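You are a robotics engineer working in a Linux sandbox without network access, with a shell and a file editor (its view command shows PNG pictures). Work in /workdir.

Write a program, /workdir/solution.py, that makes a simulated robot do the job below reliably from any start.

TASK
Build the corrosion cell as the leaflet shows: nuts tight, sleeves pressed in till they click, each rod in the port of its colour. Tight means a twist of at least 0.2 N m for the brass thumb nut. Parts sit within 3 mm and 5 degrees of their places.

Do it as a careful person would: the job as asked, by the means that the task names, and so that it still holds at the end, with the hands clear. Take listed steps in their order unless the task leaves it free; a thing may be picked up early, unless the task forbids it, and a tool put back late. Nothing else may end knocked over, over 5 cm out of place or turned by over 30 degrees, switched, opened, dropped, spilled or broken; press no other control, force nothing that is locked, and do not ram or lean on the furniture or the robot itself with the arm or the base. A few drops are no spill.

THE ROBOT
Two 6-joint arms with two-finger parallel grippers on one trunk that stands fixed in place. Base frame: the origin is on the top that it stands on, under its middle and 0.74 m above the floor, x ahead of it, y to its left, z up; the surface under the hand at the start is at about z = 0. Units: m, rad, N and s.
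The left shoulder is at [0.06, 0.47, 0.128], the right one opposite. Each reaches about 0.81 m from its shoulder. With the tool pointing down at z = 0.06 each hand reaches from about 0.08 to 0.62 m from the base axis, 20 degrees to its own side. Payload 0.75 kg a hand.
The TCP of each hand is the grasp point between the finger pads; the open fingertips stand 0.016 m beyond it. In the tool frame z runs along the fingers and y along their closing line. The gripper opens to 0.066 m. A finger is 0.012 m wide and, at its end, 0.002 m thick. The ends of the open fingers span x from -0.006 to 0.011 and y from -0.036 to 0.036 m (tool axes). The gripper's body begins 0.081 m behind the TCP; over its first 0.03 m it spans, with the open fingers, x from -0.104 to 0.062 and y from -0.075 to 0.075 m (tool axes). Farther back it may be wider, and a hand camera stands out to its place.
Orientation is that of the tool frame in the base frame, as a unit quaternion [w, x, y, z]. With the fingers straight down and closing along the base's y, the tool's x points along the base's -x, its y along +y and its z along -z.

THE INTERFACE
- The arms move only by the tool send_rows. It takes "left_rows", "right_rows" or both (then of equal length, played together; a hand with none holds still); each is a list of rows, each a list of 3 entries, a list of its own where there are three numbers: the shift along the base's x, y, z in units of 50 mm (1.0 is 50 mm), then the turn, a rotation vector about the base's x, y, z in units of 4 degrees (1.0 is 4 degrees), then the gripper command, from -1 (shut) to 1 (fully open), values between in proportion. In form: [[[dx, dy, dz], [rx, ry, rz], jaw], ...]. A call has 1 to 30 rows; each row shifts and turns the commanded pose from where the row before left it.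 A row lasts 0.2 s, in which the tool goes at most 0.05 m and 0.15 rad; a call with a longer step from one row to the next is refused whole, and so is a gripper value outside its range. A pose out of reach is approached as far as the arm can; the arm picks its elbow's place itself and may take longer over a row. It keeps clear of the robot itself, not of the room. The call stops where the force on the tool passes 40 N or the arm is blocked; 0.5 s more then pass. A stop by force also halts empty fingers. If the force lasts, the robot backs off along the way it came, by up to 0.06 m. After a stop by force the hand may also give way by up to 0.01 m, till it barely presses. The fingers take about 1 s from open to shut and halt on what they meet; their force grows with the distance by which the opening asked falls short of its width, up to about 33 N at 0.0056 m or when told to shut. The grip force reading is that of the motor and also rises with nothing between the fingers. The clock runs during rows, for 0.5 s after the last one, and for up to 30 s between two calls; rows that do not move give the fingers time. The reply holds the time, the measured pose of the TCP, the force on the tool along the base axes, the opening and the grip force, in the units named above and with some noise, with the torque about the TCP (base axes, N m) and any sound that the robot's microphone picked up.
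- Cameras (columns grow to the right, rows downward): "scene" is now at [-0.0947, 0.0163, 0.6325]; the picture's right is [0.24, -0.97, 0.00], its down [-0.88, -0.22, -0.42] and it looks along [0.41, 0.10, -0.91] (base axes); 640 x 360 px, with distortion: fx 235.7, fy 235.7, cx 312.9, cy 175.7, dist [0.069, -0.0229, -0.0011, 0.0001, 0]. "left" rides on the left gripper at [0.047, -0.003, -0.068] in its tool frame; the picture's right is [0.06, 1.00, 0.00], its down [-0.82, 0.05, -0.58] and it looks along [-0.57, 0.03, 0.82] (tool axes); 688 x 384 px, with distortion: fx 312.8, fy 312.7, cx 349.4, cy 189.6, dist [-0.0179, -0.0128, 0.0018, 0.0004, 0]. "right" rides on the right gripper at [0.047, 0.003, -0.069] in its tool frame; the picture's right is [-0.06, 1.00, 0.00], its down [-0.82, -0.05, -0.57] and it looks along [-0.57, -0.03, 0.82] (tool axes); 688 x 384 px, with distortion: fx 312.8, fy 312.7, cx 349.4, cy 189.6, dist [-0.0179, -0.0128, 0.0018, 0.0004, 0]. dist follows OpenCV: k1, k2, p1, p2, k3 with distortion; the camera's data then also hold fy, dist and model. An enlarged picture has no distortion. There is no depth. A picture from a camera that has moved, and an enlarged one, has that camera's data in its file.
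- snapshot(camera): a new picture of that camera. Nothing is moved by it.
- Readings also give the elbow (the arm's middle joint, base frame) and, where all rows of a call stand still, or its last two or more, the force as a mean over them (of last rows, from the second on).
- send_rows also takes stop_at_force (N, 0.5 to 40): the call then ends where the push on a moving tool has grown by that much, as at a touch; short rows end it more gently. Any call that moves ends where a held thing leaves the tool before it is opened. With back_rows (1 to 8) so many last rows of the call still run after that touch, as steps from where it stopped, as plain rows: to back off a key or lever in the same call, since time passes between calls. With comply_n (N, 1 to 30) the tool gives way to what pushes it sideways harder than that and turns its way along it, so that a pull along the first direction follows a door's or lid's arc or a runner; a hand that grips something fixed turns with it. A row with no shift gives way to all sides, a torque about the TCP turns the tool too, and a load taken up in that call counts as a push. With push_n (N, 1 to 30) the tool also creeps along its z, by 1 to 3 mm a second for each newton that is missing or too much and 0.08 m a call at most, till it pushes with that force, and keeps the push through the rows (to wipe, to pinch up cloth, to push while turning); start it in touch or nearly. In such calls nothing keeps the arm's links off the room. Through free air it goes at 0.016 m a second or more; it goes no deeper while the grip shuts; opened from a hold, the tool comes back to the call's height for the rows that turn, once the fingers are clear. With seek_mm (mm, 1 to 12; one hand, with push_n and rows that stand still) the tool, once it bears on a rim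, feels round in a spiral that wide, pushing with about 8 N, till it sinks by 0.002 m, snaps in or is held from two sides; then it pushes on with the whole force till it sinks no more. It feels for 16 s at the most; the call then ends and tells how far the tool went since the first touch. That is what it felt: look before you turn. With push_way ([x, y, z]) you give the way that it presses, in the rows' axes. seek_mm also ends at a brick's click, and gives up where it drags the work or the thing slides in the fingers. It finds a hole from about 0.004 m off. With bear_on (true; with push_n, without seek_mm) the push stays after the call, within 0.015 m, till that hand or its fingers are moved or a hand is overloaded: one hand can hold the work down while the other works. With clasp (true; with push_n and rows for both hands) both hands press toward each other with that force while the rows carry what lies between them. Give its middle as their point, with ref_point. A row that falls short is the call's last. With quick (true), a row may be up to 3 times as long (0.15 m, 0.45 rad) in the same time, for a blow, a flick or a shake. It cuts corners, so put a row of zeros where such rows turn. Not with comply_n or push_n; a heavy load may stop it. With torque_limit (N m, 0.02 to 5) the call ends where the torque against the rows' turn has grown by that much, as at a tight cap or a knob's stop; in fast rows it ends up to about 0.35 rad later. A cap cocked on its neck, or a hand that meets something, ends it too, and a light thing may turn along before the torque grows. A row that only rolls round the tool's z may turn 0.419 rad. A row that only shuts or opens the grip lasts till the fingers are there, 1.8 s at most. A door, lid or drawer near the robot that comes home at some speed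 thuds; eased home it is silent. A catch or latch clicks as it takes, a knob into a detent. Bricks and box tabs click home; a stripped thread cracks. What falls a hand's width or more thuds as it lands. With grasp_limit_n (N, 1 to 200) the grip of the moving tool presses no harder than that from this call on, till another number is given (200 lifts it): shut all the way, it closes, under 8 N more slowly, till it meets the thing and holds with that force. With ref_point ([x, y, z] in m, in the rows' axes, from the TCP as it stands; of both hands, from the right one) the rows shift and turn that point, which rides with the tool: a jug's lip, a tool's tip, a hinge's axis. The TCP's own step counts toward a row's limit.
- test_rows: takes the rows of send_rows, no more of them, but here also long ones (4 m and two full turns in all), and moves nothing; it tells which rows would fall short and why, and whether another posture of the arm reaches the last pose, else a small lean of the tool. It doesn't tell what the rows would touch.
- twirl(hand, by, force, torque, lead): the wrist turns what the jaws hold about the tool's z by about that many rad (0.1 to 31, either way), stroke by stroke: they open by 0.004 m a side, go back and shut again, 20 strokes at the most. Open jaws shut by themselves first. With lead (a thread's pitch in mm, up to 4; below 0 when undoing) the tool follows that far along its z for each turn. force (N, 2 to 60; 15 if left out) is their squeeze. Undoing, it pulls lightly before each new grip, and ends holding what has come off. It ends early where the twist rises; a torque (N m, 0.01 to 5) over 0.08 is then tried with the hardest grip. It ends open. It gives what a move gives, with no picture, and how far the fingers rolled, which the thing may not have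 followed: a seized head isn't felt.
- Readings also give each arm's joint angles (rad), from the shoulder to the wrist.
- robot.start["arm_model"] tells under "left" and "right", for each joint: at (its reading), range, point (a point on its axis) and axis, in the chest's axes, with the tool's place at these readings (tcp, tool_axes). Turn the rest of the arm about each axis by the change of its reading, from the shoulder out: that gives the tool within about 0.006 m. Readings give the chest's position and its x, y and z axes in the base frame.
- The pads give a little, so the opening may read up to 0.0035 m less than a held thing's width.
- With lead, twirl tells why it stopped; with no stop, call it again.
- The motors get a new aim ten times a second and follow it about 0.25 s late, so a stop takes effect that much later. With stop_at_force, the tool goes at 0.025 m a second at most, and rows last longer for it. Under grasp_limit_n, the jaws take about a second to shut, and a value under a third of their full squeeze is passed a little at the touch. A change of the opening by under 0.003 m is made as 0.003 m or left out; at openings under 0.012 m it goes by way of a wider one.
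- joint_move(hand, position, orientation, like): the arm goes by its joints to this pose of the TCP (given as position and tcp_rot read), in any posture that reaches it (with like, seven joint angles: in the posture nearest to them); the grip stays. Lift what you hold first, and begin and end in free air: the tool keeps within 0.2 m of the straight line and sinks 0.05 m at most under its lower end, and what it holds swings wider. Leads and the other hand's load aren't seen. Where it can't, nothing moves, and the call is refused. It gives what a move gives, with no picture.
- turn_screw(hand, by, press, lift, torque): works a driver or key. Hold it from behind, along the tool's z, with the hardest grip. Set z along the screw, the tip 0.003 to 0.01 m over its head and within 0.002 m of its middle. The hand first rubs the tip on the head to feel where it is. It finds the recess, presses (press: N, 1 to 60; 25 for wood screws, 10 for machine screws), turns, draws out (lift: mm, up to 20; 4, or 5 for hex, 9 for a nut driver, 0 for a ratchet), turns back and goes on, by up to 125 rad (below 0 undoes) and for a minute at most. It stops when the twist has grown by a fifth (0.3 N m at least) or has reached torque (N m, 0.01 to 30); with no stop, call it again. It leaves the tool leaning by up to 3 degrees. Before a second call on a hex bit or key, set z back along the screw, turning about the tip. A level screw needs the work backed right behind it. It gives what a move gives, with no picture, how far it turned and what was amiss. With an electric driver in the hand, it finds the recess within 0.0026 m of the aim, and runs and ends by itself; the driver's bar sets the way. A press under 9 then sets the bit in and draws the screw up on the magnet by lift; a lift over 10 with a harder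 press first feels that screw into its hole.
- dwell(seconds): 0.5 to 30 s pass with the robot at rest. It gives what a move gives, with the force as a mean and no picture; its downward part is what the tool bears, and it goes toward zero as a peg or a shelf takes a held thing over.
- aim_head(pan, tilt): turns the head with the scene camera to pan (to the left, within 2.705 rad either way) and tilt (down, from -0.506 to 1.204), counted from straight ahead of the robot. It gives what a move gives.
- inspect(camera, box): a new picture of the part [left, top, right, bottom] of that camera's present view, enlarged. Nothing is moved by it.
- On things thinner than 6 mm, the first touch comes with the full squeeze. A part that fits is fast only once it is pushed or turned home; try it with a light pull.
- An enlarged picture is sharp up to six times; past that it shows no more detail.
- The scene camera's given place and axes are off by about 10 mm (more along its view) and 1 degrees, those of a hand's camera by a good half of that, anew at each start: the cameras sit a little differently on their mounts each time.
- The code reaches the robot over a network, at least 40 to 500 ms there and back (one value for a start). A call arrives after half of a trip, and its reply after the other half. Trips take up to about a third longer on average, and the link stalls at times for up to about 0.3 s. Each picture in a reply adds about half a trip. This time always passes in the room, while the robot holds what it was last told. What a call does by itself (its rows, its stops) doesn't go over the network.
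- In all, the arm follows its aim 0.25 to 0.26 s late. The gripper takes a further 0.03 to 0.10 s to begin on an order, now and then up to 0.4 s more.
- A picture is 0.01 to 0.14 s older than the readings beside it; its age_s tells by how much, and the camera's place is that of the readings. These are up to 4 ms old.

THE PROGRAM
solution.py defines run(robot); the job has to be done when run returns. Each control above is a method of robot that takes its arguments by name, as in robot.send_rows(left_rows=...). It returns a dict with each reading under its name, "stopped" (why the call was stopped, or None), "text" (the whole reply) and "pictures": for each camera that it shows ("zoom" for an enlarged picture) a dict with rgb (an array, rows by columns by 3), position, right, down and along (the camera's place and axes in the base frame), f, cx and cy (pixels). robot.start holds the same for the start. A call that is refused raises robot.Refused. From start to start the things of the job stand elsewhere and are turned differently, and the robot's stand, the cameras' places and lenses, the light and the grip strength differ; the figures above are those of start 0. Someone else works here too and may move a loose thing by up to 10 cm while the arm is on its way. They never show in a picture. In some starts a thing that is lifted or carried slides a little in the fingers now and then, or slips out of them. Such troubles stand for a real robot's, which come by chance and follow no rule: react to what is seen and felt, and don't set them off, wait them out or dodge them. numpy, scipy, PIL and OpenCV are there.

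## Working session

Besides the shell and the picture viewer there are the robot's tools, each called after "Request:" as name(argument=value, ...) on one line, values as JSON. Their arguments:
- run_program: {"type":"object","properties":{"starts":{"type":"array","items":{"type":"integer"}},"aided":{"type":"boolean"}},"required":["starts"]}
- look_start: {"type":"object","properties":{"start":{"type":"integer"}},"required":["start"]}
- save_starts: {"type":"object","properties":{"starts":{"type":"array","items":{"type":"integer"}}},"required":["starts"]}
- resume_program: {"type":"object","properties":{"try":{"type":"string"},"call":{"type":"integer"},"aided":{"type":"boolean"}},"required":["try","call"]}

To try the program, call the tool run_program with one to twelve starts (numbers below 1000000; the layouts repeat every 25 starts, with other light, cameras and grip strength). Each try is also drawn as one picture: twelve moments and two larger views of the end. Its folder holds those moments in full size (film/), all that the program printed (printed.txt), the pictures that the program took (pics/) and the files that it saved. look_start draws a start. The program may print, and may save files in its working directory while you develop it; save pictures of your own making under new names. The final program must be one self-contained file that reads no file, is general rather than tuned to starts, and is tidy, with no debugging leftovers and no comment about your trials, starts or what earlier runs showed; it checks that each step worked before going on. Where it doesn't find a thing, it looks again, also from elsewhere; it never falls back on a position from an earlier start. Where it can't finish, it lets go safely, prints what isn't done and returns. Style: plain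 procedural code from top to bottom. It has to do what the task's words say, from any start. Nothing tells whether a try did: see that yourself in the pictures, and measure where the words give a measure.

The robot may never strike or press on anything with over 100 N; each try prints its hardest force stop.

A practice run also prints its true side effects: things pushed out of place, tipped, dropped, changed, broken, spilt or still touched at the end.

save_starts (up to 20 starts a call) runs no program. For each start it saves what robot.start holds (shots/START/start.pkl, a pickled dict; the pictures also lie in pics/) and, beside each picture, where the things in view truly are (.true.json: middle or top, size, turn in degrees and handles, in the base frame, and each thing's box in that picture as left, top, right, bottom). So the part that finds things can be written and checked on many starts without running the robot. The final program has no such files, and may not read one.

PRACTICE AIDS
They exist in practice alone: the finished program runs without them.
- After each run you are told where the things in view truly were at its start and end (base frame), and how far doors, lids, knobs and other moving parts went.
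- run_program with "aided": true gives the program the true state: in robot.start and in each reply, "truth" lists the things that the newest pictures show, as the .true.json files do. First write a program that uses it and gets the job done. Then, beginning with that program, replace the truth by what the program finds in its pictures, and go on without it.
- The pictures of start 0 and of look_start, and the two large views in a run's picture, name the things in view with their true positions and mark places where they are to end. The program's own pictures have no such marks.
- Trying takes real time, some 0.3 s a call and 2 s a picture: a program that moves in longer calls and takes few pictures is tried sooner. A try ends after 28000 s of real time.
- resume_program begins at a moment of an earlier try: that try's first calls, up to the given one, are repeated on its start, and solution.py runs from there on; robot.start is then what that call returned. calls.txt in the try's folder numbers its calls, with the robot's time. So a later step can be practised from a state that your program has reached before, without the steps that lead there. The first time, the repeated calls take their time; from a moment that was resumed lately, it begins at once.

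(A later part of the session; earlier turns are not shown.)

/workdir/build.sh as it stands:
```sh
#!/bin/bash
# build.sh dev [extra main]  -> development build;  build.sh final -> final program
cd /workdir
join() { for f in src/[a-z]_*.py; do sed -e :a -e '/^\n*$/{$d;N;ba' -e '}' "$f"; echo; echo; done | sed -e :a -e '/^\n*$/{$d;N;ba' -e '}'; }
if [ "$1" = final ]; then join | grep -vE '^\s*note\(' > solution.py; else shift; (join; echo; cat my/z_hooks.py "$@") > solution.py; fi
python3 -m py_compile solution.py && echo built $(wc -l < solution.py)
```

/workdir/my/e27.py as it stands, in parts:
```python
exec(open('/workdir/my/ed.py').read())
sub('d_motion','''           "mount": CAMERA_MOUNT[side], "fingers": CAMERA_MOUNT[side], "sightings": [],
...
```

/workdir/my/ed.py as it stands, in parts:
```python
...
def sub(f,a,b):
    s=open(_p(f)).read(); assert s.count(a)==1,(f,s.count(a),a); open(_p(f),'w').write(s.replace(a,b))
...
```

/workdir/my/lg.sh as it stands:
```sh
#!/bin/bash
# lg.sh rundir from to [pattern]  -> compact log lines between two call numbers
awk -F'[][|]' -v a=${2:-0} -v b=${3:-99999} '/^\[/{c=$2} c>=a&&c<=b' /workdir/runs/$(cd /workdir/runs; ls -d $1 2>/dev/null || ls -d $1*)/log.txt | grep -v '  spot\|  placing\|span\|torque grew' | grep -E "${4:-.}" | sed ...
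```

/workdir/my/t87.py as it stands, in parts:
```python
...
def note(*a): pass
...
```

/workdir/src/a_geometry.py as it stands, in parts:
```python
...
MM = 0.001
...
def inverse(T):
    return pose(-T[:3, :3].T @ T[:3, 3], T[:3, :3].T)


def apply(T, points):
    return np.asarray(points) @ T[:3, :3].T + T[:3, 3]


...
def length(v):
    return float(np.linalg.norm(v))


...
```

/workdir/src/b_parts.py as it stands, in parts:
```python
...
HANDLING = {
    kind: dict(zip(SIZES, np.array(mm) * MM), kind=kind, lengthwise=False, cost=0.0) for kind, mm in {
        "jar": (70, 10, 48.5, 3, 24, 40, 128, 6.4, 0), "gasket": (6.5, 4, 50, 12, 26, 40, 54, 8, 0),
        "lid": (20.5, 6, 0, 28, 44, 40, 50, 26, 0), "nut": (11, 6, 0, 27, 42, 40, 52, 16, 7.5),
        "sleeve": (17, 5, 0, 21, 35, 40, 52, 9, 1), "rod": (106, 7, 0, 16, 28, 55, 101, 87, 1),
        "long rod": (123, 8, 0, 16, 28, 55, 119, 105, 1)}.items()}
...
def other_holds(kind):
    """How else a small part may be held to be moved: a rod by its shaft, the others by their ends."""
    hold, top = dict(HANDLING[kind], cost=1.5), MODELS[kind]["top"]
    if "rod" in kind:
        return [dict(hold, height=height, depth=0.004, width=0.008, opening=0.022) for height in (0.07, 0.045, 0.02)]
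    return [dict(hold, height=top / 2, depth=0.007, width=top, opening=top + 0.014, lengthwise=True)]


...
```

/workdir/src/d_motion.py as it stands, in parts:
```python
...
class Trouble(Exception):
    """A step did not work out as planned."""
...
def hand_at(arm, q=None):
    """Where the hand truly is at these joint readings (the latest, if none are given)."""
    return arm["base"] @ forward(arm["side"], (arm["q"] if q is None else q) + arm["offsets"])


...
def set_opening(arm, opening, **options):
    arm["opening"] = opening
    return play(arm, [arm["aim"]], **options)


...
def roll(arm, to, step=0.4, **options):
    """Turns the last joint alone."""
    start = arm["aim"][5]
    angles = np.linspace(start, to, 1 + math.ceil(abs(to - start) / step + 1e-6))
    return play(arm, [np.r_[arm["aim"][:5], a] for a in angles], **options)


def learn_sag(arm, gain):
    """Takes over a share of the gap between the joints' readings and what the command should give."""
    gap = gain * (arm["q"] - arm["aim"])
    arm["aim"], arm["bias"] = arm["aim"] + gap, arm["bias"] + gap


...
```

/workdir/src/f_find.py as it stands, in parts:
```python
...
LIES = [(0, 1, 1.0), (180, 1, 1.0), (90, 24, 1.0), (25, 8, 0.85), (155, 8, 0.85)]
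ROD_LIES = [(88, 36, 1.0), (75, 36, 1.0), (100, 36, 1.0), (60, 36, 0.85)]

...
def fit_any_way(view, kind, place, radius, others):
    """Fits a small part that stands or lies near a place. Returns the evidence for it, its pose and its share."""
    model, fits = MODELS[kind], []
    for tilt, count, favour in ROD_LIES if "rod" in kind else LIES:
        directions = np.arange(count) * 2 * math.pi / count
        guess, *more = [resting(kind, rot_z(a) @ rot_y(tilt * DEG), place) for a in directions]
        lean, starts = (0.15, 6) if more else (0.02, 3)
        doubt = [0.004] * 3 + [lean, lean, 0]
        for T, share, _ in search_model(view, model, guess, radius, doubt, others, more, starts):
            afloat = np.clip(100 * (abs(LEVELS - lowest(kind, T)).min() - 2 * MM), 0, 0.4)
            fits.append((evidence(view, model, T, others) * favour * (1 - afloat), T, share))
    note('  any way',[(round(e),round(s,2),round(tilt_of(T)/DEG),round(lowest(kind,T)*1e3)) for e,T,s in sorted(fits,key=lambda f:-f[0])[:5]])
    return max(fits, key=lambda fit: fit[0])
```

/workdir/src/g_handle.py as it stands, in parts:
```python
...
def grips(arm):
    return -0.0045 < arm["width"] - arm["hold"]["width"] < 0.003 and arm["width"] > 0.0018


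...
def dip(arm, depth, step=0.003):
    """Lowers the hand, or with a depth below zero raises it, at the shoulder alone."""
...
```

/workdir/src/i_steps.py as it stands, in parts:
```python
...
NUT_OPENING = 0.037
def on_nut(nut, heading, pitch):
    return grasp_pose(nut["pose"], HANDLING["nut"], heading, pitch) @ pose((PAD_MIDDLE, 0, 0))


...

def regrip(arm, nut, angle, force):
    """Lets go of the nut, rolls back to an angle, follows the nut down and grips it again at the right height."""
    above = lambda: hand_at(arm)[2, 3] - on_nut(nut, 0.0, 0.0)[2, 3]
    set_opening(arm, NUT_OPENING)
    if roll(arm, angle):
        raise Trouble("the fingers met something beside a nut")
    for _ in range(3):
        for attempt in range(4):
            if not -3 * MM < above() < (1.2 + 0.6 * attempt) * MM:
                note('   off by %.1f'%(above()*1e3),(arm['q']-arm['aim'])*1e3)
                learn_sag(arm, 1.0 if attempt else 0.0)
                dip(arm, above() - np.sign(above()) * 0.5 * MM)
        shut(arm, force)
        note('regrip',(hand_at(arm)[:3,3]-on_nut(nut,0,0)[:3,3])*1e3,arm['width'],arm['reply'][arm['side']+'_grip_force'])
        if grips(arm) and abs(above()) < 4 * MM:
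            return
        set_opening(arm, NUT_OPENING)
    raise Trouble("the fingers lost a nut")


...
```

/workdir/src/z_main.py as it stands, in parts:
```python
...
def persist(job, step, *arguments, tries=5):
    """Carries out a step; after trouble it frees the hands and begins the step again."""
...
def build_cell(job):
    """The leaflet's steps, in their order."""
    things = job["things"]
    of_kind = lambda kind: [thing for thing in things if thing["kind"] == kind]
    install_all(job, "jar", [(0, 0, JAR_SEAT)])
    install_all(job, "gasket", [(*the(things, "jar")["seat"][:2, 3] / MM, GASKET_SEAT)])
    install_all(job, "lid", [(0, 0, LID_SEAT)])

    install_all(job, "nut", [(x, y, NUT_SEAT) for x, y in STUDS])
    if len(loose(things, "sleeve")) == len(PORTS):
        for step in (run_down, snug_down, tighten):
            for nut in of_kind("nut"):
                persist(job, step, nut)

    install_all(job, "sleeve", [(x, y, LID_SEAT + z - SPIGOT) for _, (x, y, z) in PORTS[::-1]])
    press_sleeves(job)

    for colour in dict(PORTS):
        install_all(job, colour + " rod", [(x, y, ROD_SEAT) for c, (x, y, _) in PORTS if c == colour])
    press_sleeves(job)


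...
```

View /workdir/start0/pics/000_scene.png

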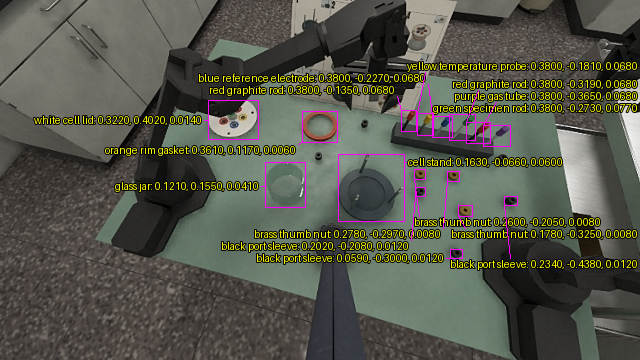

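```bash
cd /workdir; cat > my/snap.py <<'E'
import re,glob,sys,numpy as np
for d in sorted(sum([glob.glob('runs/%s_start*'%p) for p in sys.argv[1:]],[])):
    try: L=open(d+'/log.txt').read().split('\n')
    except: continue
    out=[];last=0;step=''
    for l in L:
        m=re.search(r'STEP (\w+)',l)
        if m: step=m.group(1); last=0
        m=re.search(r'\] press (\d+)',l)
        if m: last=int(m.group(1))
        if 'heard: snap' in l: out.append('%d%s%s'%(last+3 if last else 0,'h' if step=='press_home' else '','!' if 'limit' in l else ''))
        if 'heard: pop' in l: out.append('pop')
    if out: print(d[5:].ljust(14),' '.join(out))
E
python3 my/snap.py 040 046 049 055; W=200 my/lg.sh 055_start31 640 700 'press|STEP|>' | head -40
```

```text
040_start50    12 18 0 24 0 21
040_start51    33 24 30 15 24 18
040_start52    21 21 21 0 24h 0h
040_start53    15 24 0 21 24 27
040_start55    15 15 18 24 30 15
040_start56    24 18 12 18 0 0
040_start58    15 15 12 18 27 27h
040_start59    18 24 21 0 24 18
040_start60    15 15 18 27 15 24
040_start62    21 27 21 24 12 21h
040_start63    0 0 27 12 12 27h
046_start64    30 18 21 30 24 21
046_start65    24 21 27 21 24 18
046_start66    18 18 24 21 27 24 pop 21h
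046_start67    18 30 18 12 15 24
046_start68    12 27 18 27 27 24
046_start75    15 15 24 18 18 15
046_start76    12 18 15 27 15 15
046_start77    24 24 12 15 18h 18h
046_start78    24 18 18 0 15 21
046_start79    21 33 27 30 18 27
046_start80    15 21 21 15 18 21
049_start81    15 21 24 15 27 18
049_start82    21 12 27 15 27 15h
049_start83    24 24 30 18 21 24h
049_start84    21 15 27 18 15 18
049_start85    0 15 21 24 24 24
049_start86    12 21 24 15 21 24
049_start87    27 18 18 21 24 27
049_start88    21 27 21 0 21 18h
049_start89    30
049_start91    0 27 18 15 24 12h
049_start92    18 27 24 15 18 27
055_start225   30 0 0 0 18 15
055_start226   21 27 15 24 30 24
055_start227   21 27 12 21 15h 18h
055_start229   12 30 18 27 30 21
055_start230   21 27 18 27 27 15
055_start31    15 33! pop 15 15 18 12 30h
055_start39    24 18 21 24 21 27
055_start42    30 24 21 18 21 24
055_start93    18 21 24 18 15 21h
055_start94    24 18 24 15 12 0
654 press 9 [0.86 0.67 1.6 ] [ 4. -7.7 12.7] 0.0195
655 press 12 [0.98 0.47 2.15] [-2.6 4.8 9.1] 0.0195
656 press 15 [0.97 0.48 1.35] [-2.2 3.9 14. ] 0.0195
657 > send_rows F [-1.7, 4.0, 17.1] w 0.0195 | heard: snap / stops so far: 1, the hardest at 45 N
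657 press 18 [ 0.71 0.33 -0.24] [-1.7 4. 17.1] 0.0195
662 STEP install_next ['sleeve'] 
681 press 9 [-0.18 -0.34 1.5 ] [ 4.8 8.4 13.6] 0.0198
682 > send_rows F [1.0, 2.0, 13.6] w 0.0198 | heard: snap / stops so far: 1, the hardest at 45 N
682 press 12 [-0.16 -0.31 0.58] [ 1. 2. 13.6] 0.0198
687 STEP press_home [] 
696 press 9 [ 1.52 -1.7 0.6 ] [ 1.7 -2.7 9.1] 0.0126
697 press 12 [ 1.77 -1.52 -0.32] [ 4.1 -7.9 15.5] 0.0126
698 press 15 [ 1.77 -1.52 -0.32] [ 4.1 -8. 17.6] 0.0126
699 press 18 [ 1.5 -1.66 -0.32] [-2.1 4. 14.2] 0.0126
700 press 21 [ 1.5 -1.66 -0.32] [ 2. -2. 21.2] 0.0126
```

```bash
cd /workdir; W=200 my/lg.sh 055_start37 470 900 'STEP|TROUBLE|PLAN|lie |seated|searching|lowered|dipped|>' | head -70
```

```text
470 lie nut #144 [274. -50. 104.] (277.3 -47.3 106.4 | -0.5 24.9 90.1) tilt 26 evidence -44 share 0.13 
471 lie nut #145 [302. 6. 104.] (293.9 2.1 118.0 | -49.3 29.1 149.4) tilt 91 evidence -29 share 0.32 
472 lie nut #146 [284. -8. 104.] (289.3 -5.3 117.2 | -50.3 27.4 151.5) tilt 90 evidence -23 share 0.32 
473 lie nut #147 [390. -20. 104.] (397.3 -5.6 118.7 | -47.8 -31.5 -146.6) tilt 92 evidence -55 share 0.25 
474 lie nut #148 [278. -34. 104.] (277.3 -47.4 106.5 | -0.6 25.0 90.1) tilt 26 evidence -43 share 0.14 
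475 lie nut #149 [376. -86. 104.] (368.8 -96.9 121.9 | -18.4 31.5 107.8) tilt 140 evidence -4 share 0.40 
479 lie nut #151 [410. -36. 0.] (403.0 -45.9 12.9 | 54.3 -18.4 -18.7) tilt 91 evidence 7 share 0.62 
480 lie nut #152 [408. -42. 15.4] (401.0 -51.8 28.4 | 54.3 -18.1 -18.4) tilt 91 evidence 12 share 0.67 
481 lie nut #153 [404. -52. 42.] (402.0 -43.2 57.4 | 56.6 -8.3 -8.6) tilt 93 evidence -12 share 0.68 
482 lie nut #154 [334. 6. 104.] (334.3 3.8 102.9 | -0.2 0.3 0.0) tilt 0 evidence 22 share 0.60 
483 lie nut #155 [364. 2. 104.] (348.7 -0.2 107.5 | 18.9 -14.3 -44.3) tilt 24 evidence -40 share 0.23 
484 lie nut #156 [398. -76. 104.] (410.4 -74.3 117.7 | -55.5 14.0 165.8) tilt 91 evidence -9 share 0.44 
487 lie nut #158 [448. -34. 0.] (445.6 -30.8 0 | 0 0.0 0.0) tilt 0 evidence 0 share 0.00 
488 lie nut #159 [242. 28. 0.] (250.9 15.1 13.0 | -40.5 40.5 135.0) tilt 90 evidence 0 share 0.00 
489 lie nut #160 [336. -30. 15.4] (322.4 -33.2 15.4 | 0 0.0 0.0) tilt 0 evidence 0 share 0.00 
490 lie nut #161 [328. 38. 15.4] (314.4 34.8 15.4 | 0 0.0 0.0) tilt 0 evidence 0 share 0.00 
491 lie nut #162 [366. -24. 15.4] (352.4 -27.2 15.4 | 0 0.0 0.0) tilt 0 evidence 0 share 0.00 
492 lie nut #163 [334. 2. 104.] (329.2 -7.2 116.8 | -56.0 11.3 168.4) tilt 85 evidence 29 share 1.00 
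493 lie nut #164 [308. -76. 104.] (308.6 -77.2 100.2 | 0 0.2 0.0) tilt 0 evidence 11 share 0.55 
494 lie nut #165 [360. -2. 104.] (344.6 -7.0 117.2 | 55.7 -12.7 -13.4) tilt 95 evidence -24 share 0.39 
495 lie nut #166 [274. -44. 104.] (274.1 -40.7 107.0 | 25.6 -1.1 -0.2) tilt 27 evidence -32 share 0.15 
496 lie nut #167 [390. -84. 104.] (394.5 -73.3 106.3 | -20.8 0.1 180.0) tilt 21 evidence -40 share 0.26 
497 lie nut #168 [ 348. -118. 104.] (348.4 -116.0 117.3 | 25.3 -51.4 -63.8) tilt 90 evidence -6 share 0.41 
498 lie nut #169 [ 364. -112. 104.] (359.2 -110.6 117.4 | 26.7 -50.7 -62.2) tilt 90 evidence -16 share 0.33 
499 lie nut #170 [374. -12. 104.] (363.0 -6.8 123.0 | -26.0 -3.9 -163.8) tilt 153 evidence -61 share 0.14 
502 lie nut #172 [412. -6. 15.4] (398.4 -9.2 15.4 | 0 0.0 0.0) tilt 0 evidence 0 share 0.00 
503 lie nut #173 [392. 4. 15.4] (378.4 0.8 15.4 | 0 0.0 0.0) tilt 0 evidence 0 share 0.00 
504 lie nut #174 [420. -28. 15.4] (406.4 -31.2 15.4 | 0 0.0 0.0) tilt 0 evidence 0 share 0.00 
505 lie nut #175 [364. 0. 42.] (350.4 -3.2 42.0 | 0 0.0 0.0) tilt 0 evidence 0 share 0.00 
506 lie nut #176 [330. 2. 104.] (336.4 3.8 118.4 | 0.1 -0.1 -73.3) tilt 180 evidence 25 share 0.55 
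507 lie nut #177 [300. -70. 104.] (305.0 -70.6 113.4 | -0.2 0.2 -106.7) tilt 180 evidence 14 share 0.58 
508 lie nut #178 [ 340. -108. 104.] (353.7 -113.3 122.7 | -32.6 -1.9 -173.9) tilt 145 evidence 6 share 0.43 
509 lie nut #179 [272. -16. 104.] (286.2 -22.3 117.0 | -13.2 55.8 103.3) tilt 89 evidence -35 share 0.31 
512 lie nut #181 [396. -8. 15.4] (396.3 4.0 15.4 | 0 0 -0.0) tilt 0 evidence 0 share 0.27 
513 lie nut #182 [334. -2. 104.] (331.2 6.2 117.3 | 0.3 -0.5 -108.7) tilt 179 evidence 33 share 0.55 
514 lie nut #183 [316. -80. 104.] (311.0 -75.4 112.5 | 0.2 -0.2 -79.4) tilt 180 evidence 19 share 0.61 
515 lie nut #184 [366. -8. 104.] (359.8 -9.9 107.2 | 7.3 32.8 88.3) tilt 36 evidence -25 share 0.35 
516 lie nut #185 [308. -12. 104.] (299.0 -21.6 122.8 | 20.7 -21.1 -46.0) tilt 149 evidence 8 share 0.50 
522 lie nut #187 [244. -28. 0.] (230.4 -31.2 0 | 0 0.0 0.0) tilt 0 evidence 0 share 0.00 
523 lie nut #188 [ 388. -112. 0.] (385.8 -113.1 0.4 | 0 0 -0.0) tilt 0 evidence 0 share 0.23 
524 lie nut #189 [270. -96. 15.4] (256.4 -99.2 15.4 | 0 0.0 0.0) tilt 0 evidence 0 share 0.00 
525 lie nut #190 [286. -38. 15.4] (272.4 -41.2 15.4 | 0 0.0 0.0) tilt 0 evidence 0 share 0.00 
526 lie nut #191 [258. -20. 15.4] (237.4 -23.2 28.4 | 57.3 0 0.0) tilt 90 evidence 0 share 0.00 
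527 lie nut #192 [320. -28. 15.4] (306.4 -31.2 15.4 | 0 0.0 0.0) tilt 0 evidence 0 share 0.00 
528 lie nut #193 [390. -98. 15.4] (385.5 -90.6 15.9 | 0 0 -0.0) tilt 0 evidence 0 share 0.27 
529 lie nut #194 [300. -24. 42.] (286.4 -27.2 42.0 | 0 0.0 0.0) tilt 0 evidence 0 share 0.00 
530 lie nut #195 [282. -40. 42.] (268.4 -43.2 42.0 | 0 0.0 0.0) tilt 0 evidence 0 share 0.00 
531 lie nut #196 [336. -16. 42.] (322.4 -19.2 42.0 | 0 0.0 0.0) tilt 0 evidence 0 share 0.00 
532 lie nut #197 [290. -72. 42.] (276.4 -75.2 42.0 | 0 0.0 0.0) tilt 0 evidence 0 share 0.00 
533 lie nut #198 [392. -70. 42.] (391.5 -77.6 42.4 | 0 0 0.0) tilt 0 evidence 0 share 0.23 
534 lie nut #199 [336. 8. 104.] (334.1 5.5 120.2 | 0 -0.4 -169.0) tilt 180 evidence 78 share 0.74 
535 lie nut #200 [372. 12. 104.] (353.6 8.7 118.9 | 43.4 -37.3 -40.6) tilt 93 evidence -31 share 0.35 
536 lie nut #201 [292. -74. 104.] (299.8 -79.0 122.8 | 20.5 19.9 43.4) tilt 150 evidence 17 share 0.53 
537 lie nut #202 [328. -94. 104.] (325.1 -94.0 123.5 | 9.6 27.0 53.1) tilt 150 evidence -4 share 0.41 
538 lie nut #203 [400. -18. 104.] (403.3 -33.3 125.2 | -18.9 5.1 150.9) tilt 160 evidence -25 share 0.39 
538 PLAN nut None None inf 0
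538 PLAN RESCUE nut (334.1 5.5 120.2 | 0 -0.4 -169.0) inf None
538 PLAN RESCUE nut (334.1 5.5 120.2 | 0 -0.4 -169.0) 4.363044173447921 ('right', np.float64(0.011), array([90., 50.]), '(178.8 -143.1 13.0 | 9.9 -56.4 -80.0)')
542 lie nut #204 [334.15 5.47 105.05] (332.3 -0.2 120.6 | 0 -0.6 171.4) tilt 179 evidence 17 share 0.56 
557 PLAN nut None None inf 0
557 PLAN RESCUE nut (178.8 -143.1 13.0 | 9.9 -56.4 -170.0) 2.6638888964580643 ('right', np.float64(0.011), array([100., 50.]), '(120.0 -60.0 0 | 0 0.0 0.0)')
560 lie nut #208 [ 180. -150. 0.] (180.5 -147.3 14.5 | 11.1 -56.2 -78.9) tilt 92 evidence 115 share 0.74 
578 PLAN nut left [280. 0.] 2.013396501702238 0
582 lie nut #212 [120. -60. 0.] (118.6 -66.1 2.6 | -0.1 -1.0 -0.0) tilt 1 evidence 62 share 0.69 
604 dipped to -2.8 of -8.5 [ 2.43 1.92 -2.79] [ 1.8 -2. -0.7]
606 lowered to 6.5 [-0.33 -0.84 6.52] drift [-0.16 -0.42 0. ]
611 seated nut [ 0.21 -0.35 -0.03]
611 STEP install_next ['nut'] 
611 PLAN nut None None inf 0
611 PLAN RESCUE nut (358.3 -371.1 -0.5 | 5.9 -4.3 -44.7) 2.173342990572411 ('right', np.float64(0.011), array([330., 25.]), '(240.0 90.0 0 | 0 0.0 0.0)')
```

```bash
cd /workdir; cat my/ed.py; cp -r src my/backup/src_055e27; cat > my/e28.py <<'E'
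exec(open('/workdir/my/ed.py').read())
sub('b_parts','''    """How else a small part may be held to be moved: a rod by its shaft, the others by their ends."""''',
 '''    """How else a small part may be held to be moved: a rod by its shaft, the others by their ends or with less room."""''')
sub('b_parts','''    return [dict(hold, height=top / 2, depth=0.007, width=top, opening=top + 0.014, lengthwise=True)]
''','''    by_ends = dict(hold, height=top / 2, depth=0.007, width=top, opening=top + 0.014, lengthwise=True)
    return [by_ends] + [dict(h, depth=0.0035, opening=h["width"] + 0.006, cost=3.0) for h in (hold, by_ends)]
''')
sub('f_find','''ROD_LIES =''','''LID_LIES = LIES + [(65, 18, 0.85)]
ROD_LIES =''')
sub('f_find','''ROD_LIES if "rod" in kind else LIES:''','''ROD_LIES if "rod" in kind else LID_LIES if place[2] > 0.08 else LIES:''')
sub('i_steps','''def regrip(arm, nut, angle, force):
    """Lets go of the nut, rolls back to an angle, follows the nut down and grips it again at the right height."""
    above = lambda: hand_at(arm)[2, 3] - on_nut(nut, 0.0, 0.0)[2, 3]
    set_opening(arm, NUT_OPENING)
    if roll(arm, angle):
''','''def check_centred(arm, nut, slack):
    """A hand that turns a nut off its axis would drag the cell along."""
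    aside = length(apply(inverse(hand_at(arm)) @ nut["pose"], (0, 0, HANDLING["nut"]["height"]))[:2])
    note('   aside %.1f'%(aside*1e3))
    if aside > slack:
        raise Trouble("the hand has drifted off a nut's axis")


def regrip(arm, nut, angle, force):
    """Lets go of the nut, rolls back to an angle, follows the nut down and grips it again at the right height."""
    above = lambda: hand_at(arm)[2, 3] - on_nut(nut, 0.0, 0.0)[2, 3]
    check_centred(arm, nut, 3.5 * MM)
    set_opening(arm, NUT_OPENING)
    if above() < -2 * MM:
        note('   low %.1f'%(above()*1e3))
        learn_sag(arm, 1.0)
        dip(arm, above() - MM)
    if roll(arm, angle):
''')
sub('i_steps','''        if grips(arm) and abs(above()) < 4 * MM:
            return
''','''        if grips(arm) and abs(above()) < 4 * MM:
            return check_centred(arm, nut, 3.5 * MM)
''')
sub('z_main','''                persist(job, step, nut)
''','''                persist(job, step, nut, tries=10)
''')
E
python3 my/e28.py; grep -n "" src/i_steps.py | sed -n 268,300p
```

```text
import glob as _g
def _p(f): return _g.glob('/workdir/src/'+f+'*')[0]
def sub(f,a,b):
    s=open(_p(f)).read(); assert s.count(a)==1,(f,s.count(a),a); open(_p(f),'w').write(s.replace(a,b))
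def cut(f,start,end,new):
    s=open(_p(f)).read(); i=s.index(start); j=len(s) if end is None else s.index(end,i); open(_p(f),'w').write(s[:i]+new+s[j:])
268:    """A hand that turns a nut off its axis would drag the cell along."""
269:    aside = length(apply(inverse(hand_at(arm)) @ nut["pose"], (0, 0, HANDLING["nut"]["height"]))[:2])
270:    note('   aside %.1f'%(aside*1e3))
271:    if aside > slack:
272:        raise Trouble("the hand has drifted off a nut's axis")
273:
274:
275:def regrip(arm, nut, angle, force):
276:    """Lets go of the nut, rolls back to an angle, follows the nut down and grips it again at the right height."""
277:    above = lambda: hand_at(arm)[2, 3] - on_nut(nut, 0.0, 0.0)[2, 3]
278:    check_centred(arm, nut, 3.5 * MM)
279:    set_opening(arm, NUT_OPENING)
280:    if above() < -2 * MM:
281:        note('   low %.1f'%(above()*1e3))
282:        learn_sag(arm, 1.0)
283:        dip(arm, above() - MM)
284:    if roll(arm, angle):
285:        raise Trouble("the fingers met something beside a nut")
286:    for _ in range(3):
287:        for attempt in range(4):
288:            if not -3 * MM < above() < (1.2 + 0.6 * attempt) * MM:
289:                note('   off by %.1f'%(above()*1e3),(arm['q']-arm['aim'])*1e3)
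290:                learn_sag(arm, 1.0 if attempt else 0.0)
291:                dip(arm, above() - np.sign(above()) * 0.5 * MM)
292:        shut(arm, force)
293:        note('regrip',(hand_at(arm)[:3,3]-on_nut(nut,0,0)[:3,3])*1e3,arm['width'],arm['reply'][arm['side']+'_grip_force'])
294:        if grips(arm) and abs(above()) < 4 * MM:
295:            return check_centred(arm, nut, 3.5 * MM)
296:        set_opening(arm, NUT_OPENING)
297:    raise Trouble("the fingers lost a nut")
298:
299:
300:def turn_nut(arm, nut, angle, step, **limit):
```

```bash
cd /workdir; ./build.sh dev; awk 'length>120 && !/^\s*note\(/' src/*.py; (timeout 280 python3 my/mock.py 1 0 2>&1 | tail -5) & (FALL=1 timeout 400 python3 my/mock.py 2 5 2>&1 | tail -5); wait
```

```text
built 2530
0 41s ok clicks 6 jL0 gL0 lL5 nR0 nR0 nR0 sR0 sL0 sR0 sR0 sL0 sR-5 gR15 rR15 rR15 yR15 bR15 pR15
5 72s ok clicks 6 jL0 gL0 lL0 <nut 90 at 371 -428> nR0 nR5 RESCUE(inf None) RESCUE(1.5 r-5 h11) RESCUE(2.3 r-40 h11) nL0 (14s) <sleeve 180 at 155 -169> sR0 sR0 sR-5 sR0 sR-5 RESCUE(inf None) RESCUE(2.1 r50 h17) RESCUE(1.8 r-40 h17) route 0.01 0.0 (5, 5, [22, 31, 36, 39, 47, 62, 39, 33, 32, 32, 32, 18]) sR0 (27s) <long rod 88 at 607 -297> RESCUE(1.9 r-5 h123) gR25 (3s) <rod 88 at 347 -188> rL25 rR15 (3s) yR15 bR15 <rod 88 at 576 -399> pR20 (1s)
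```

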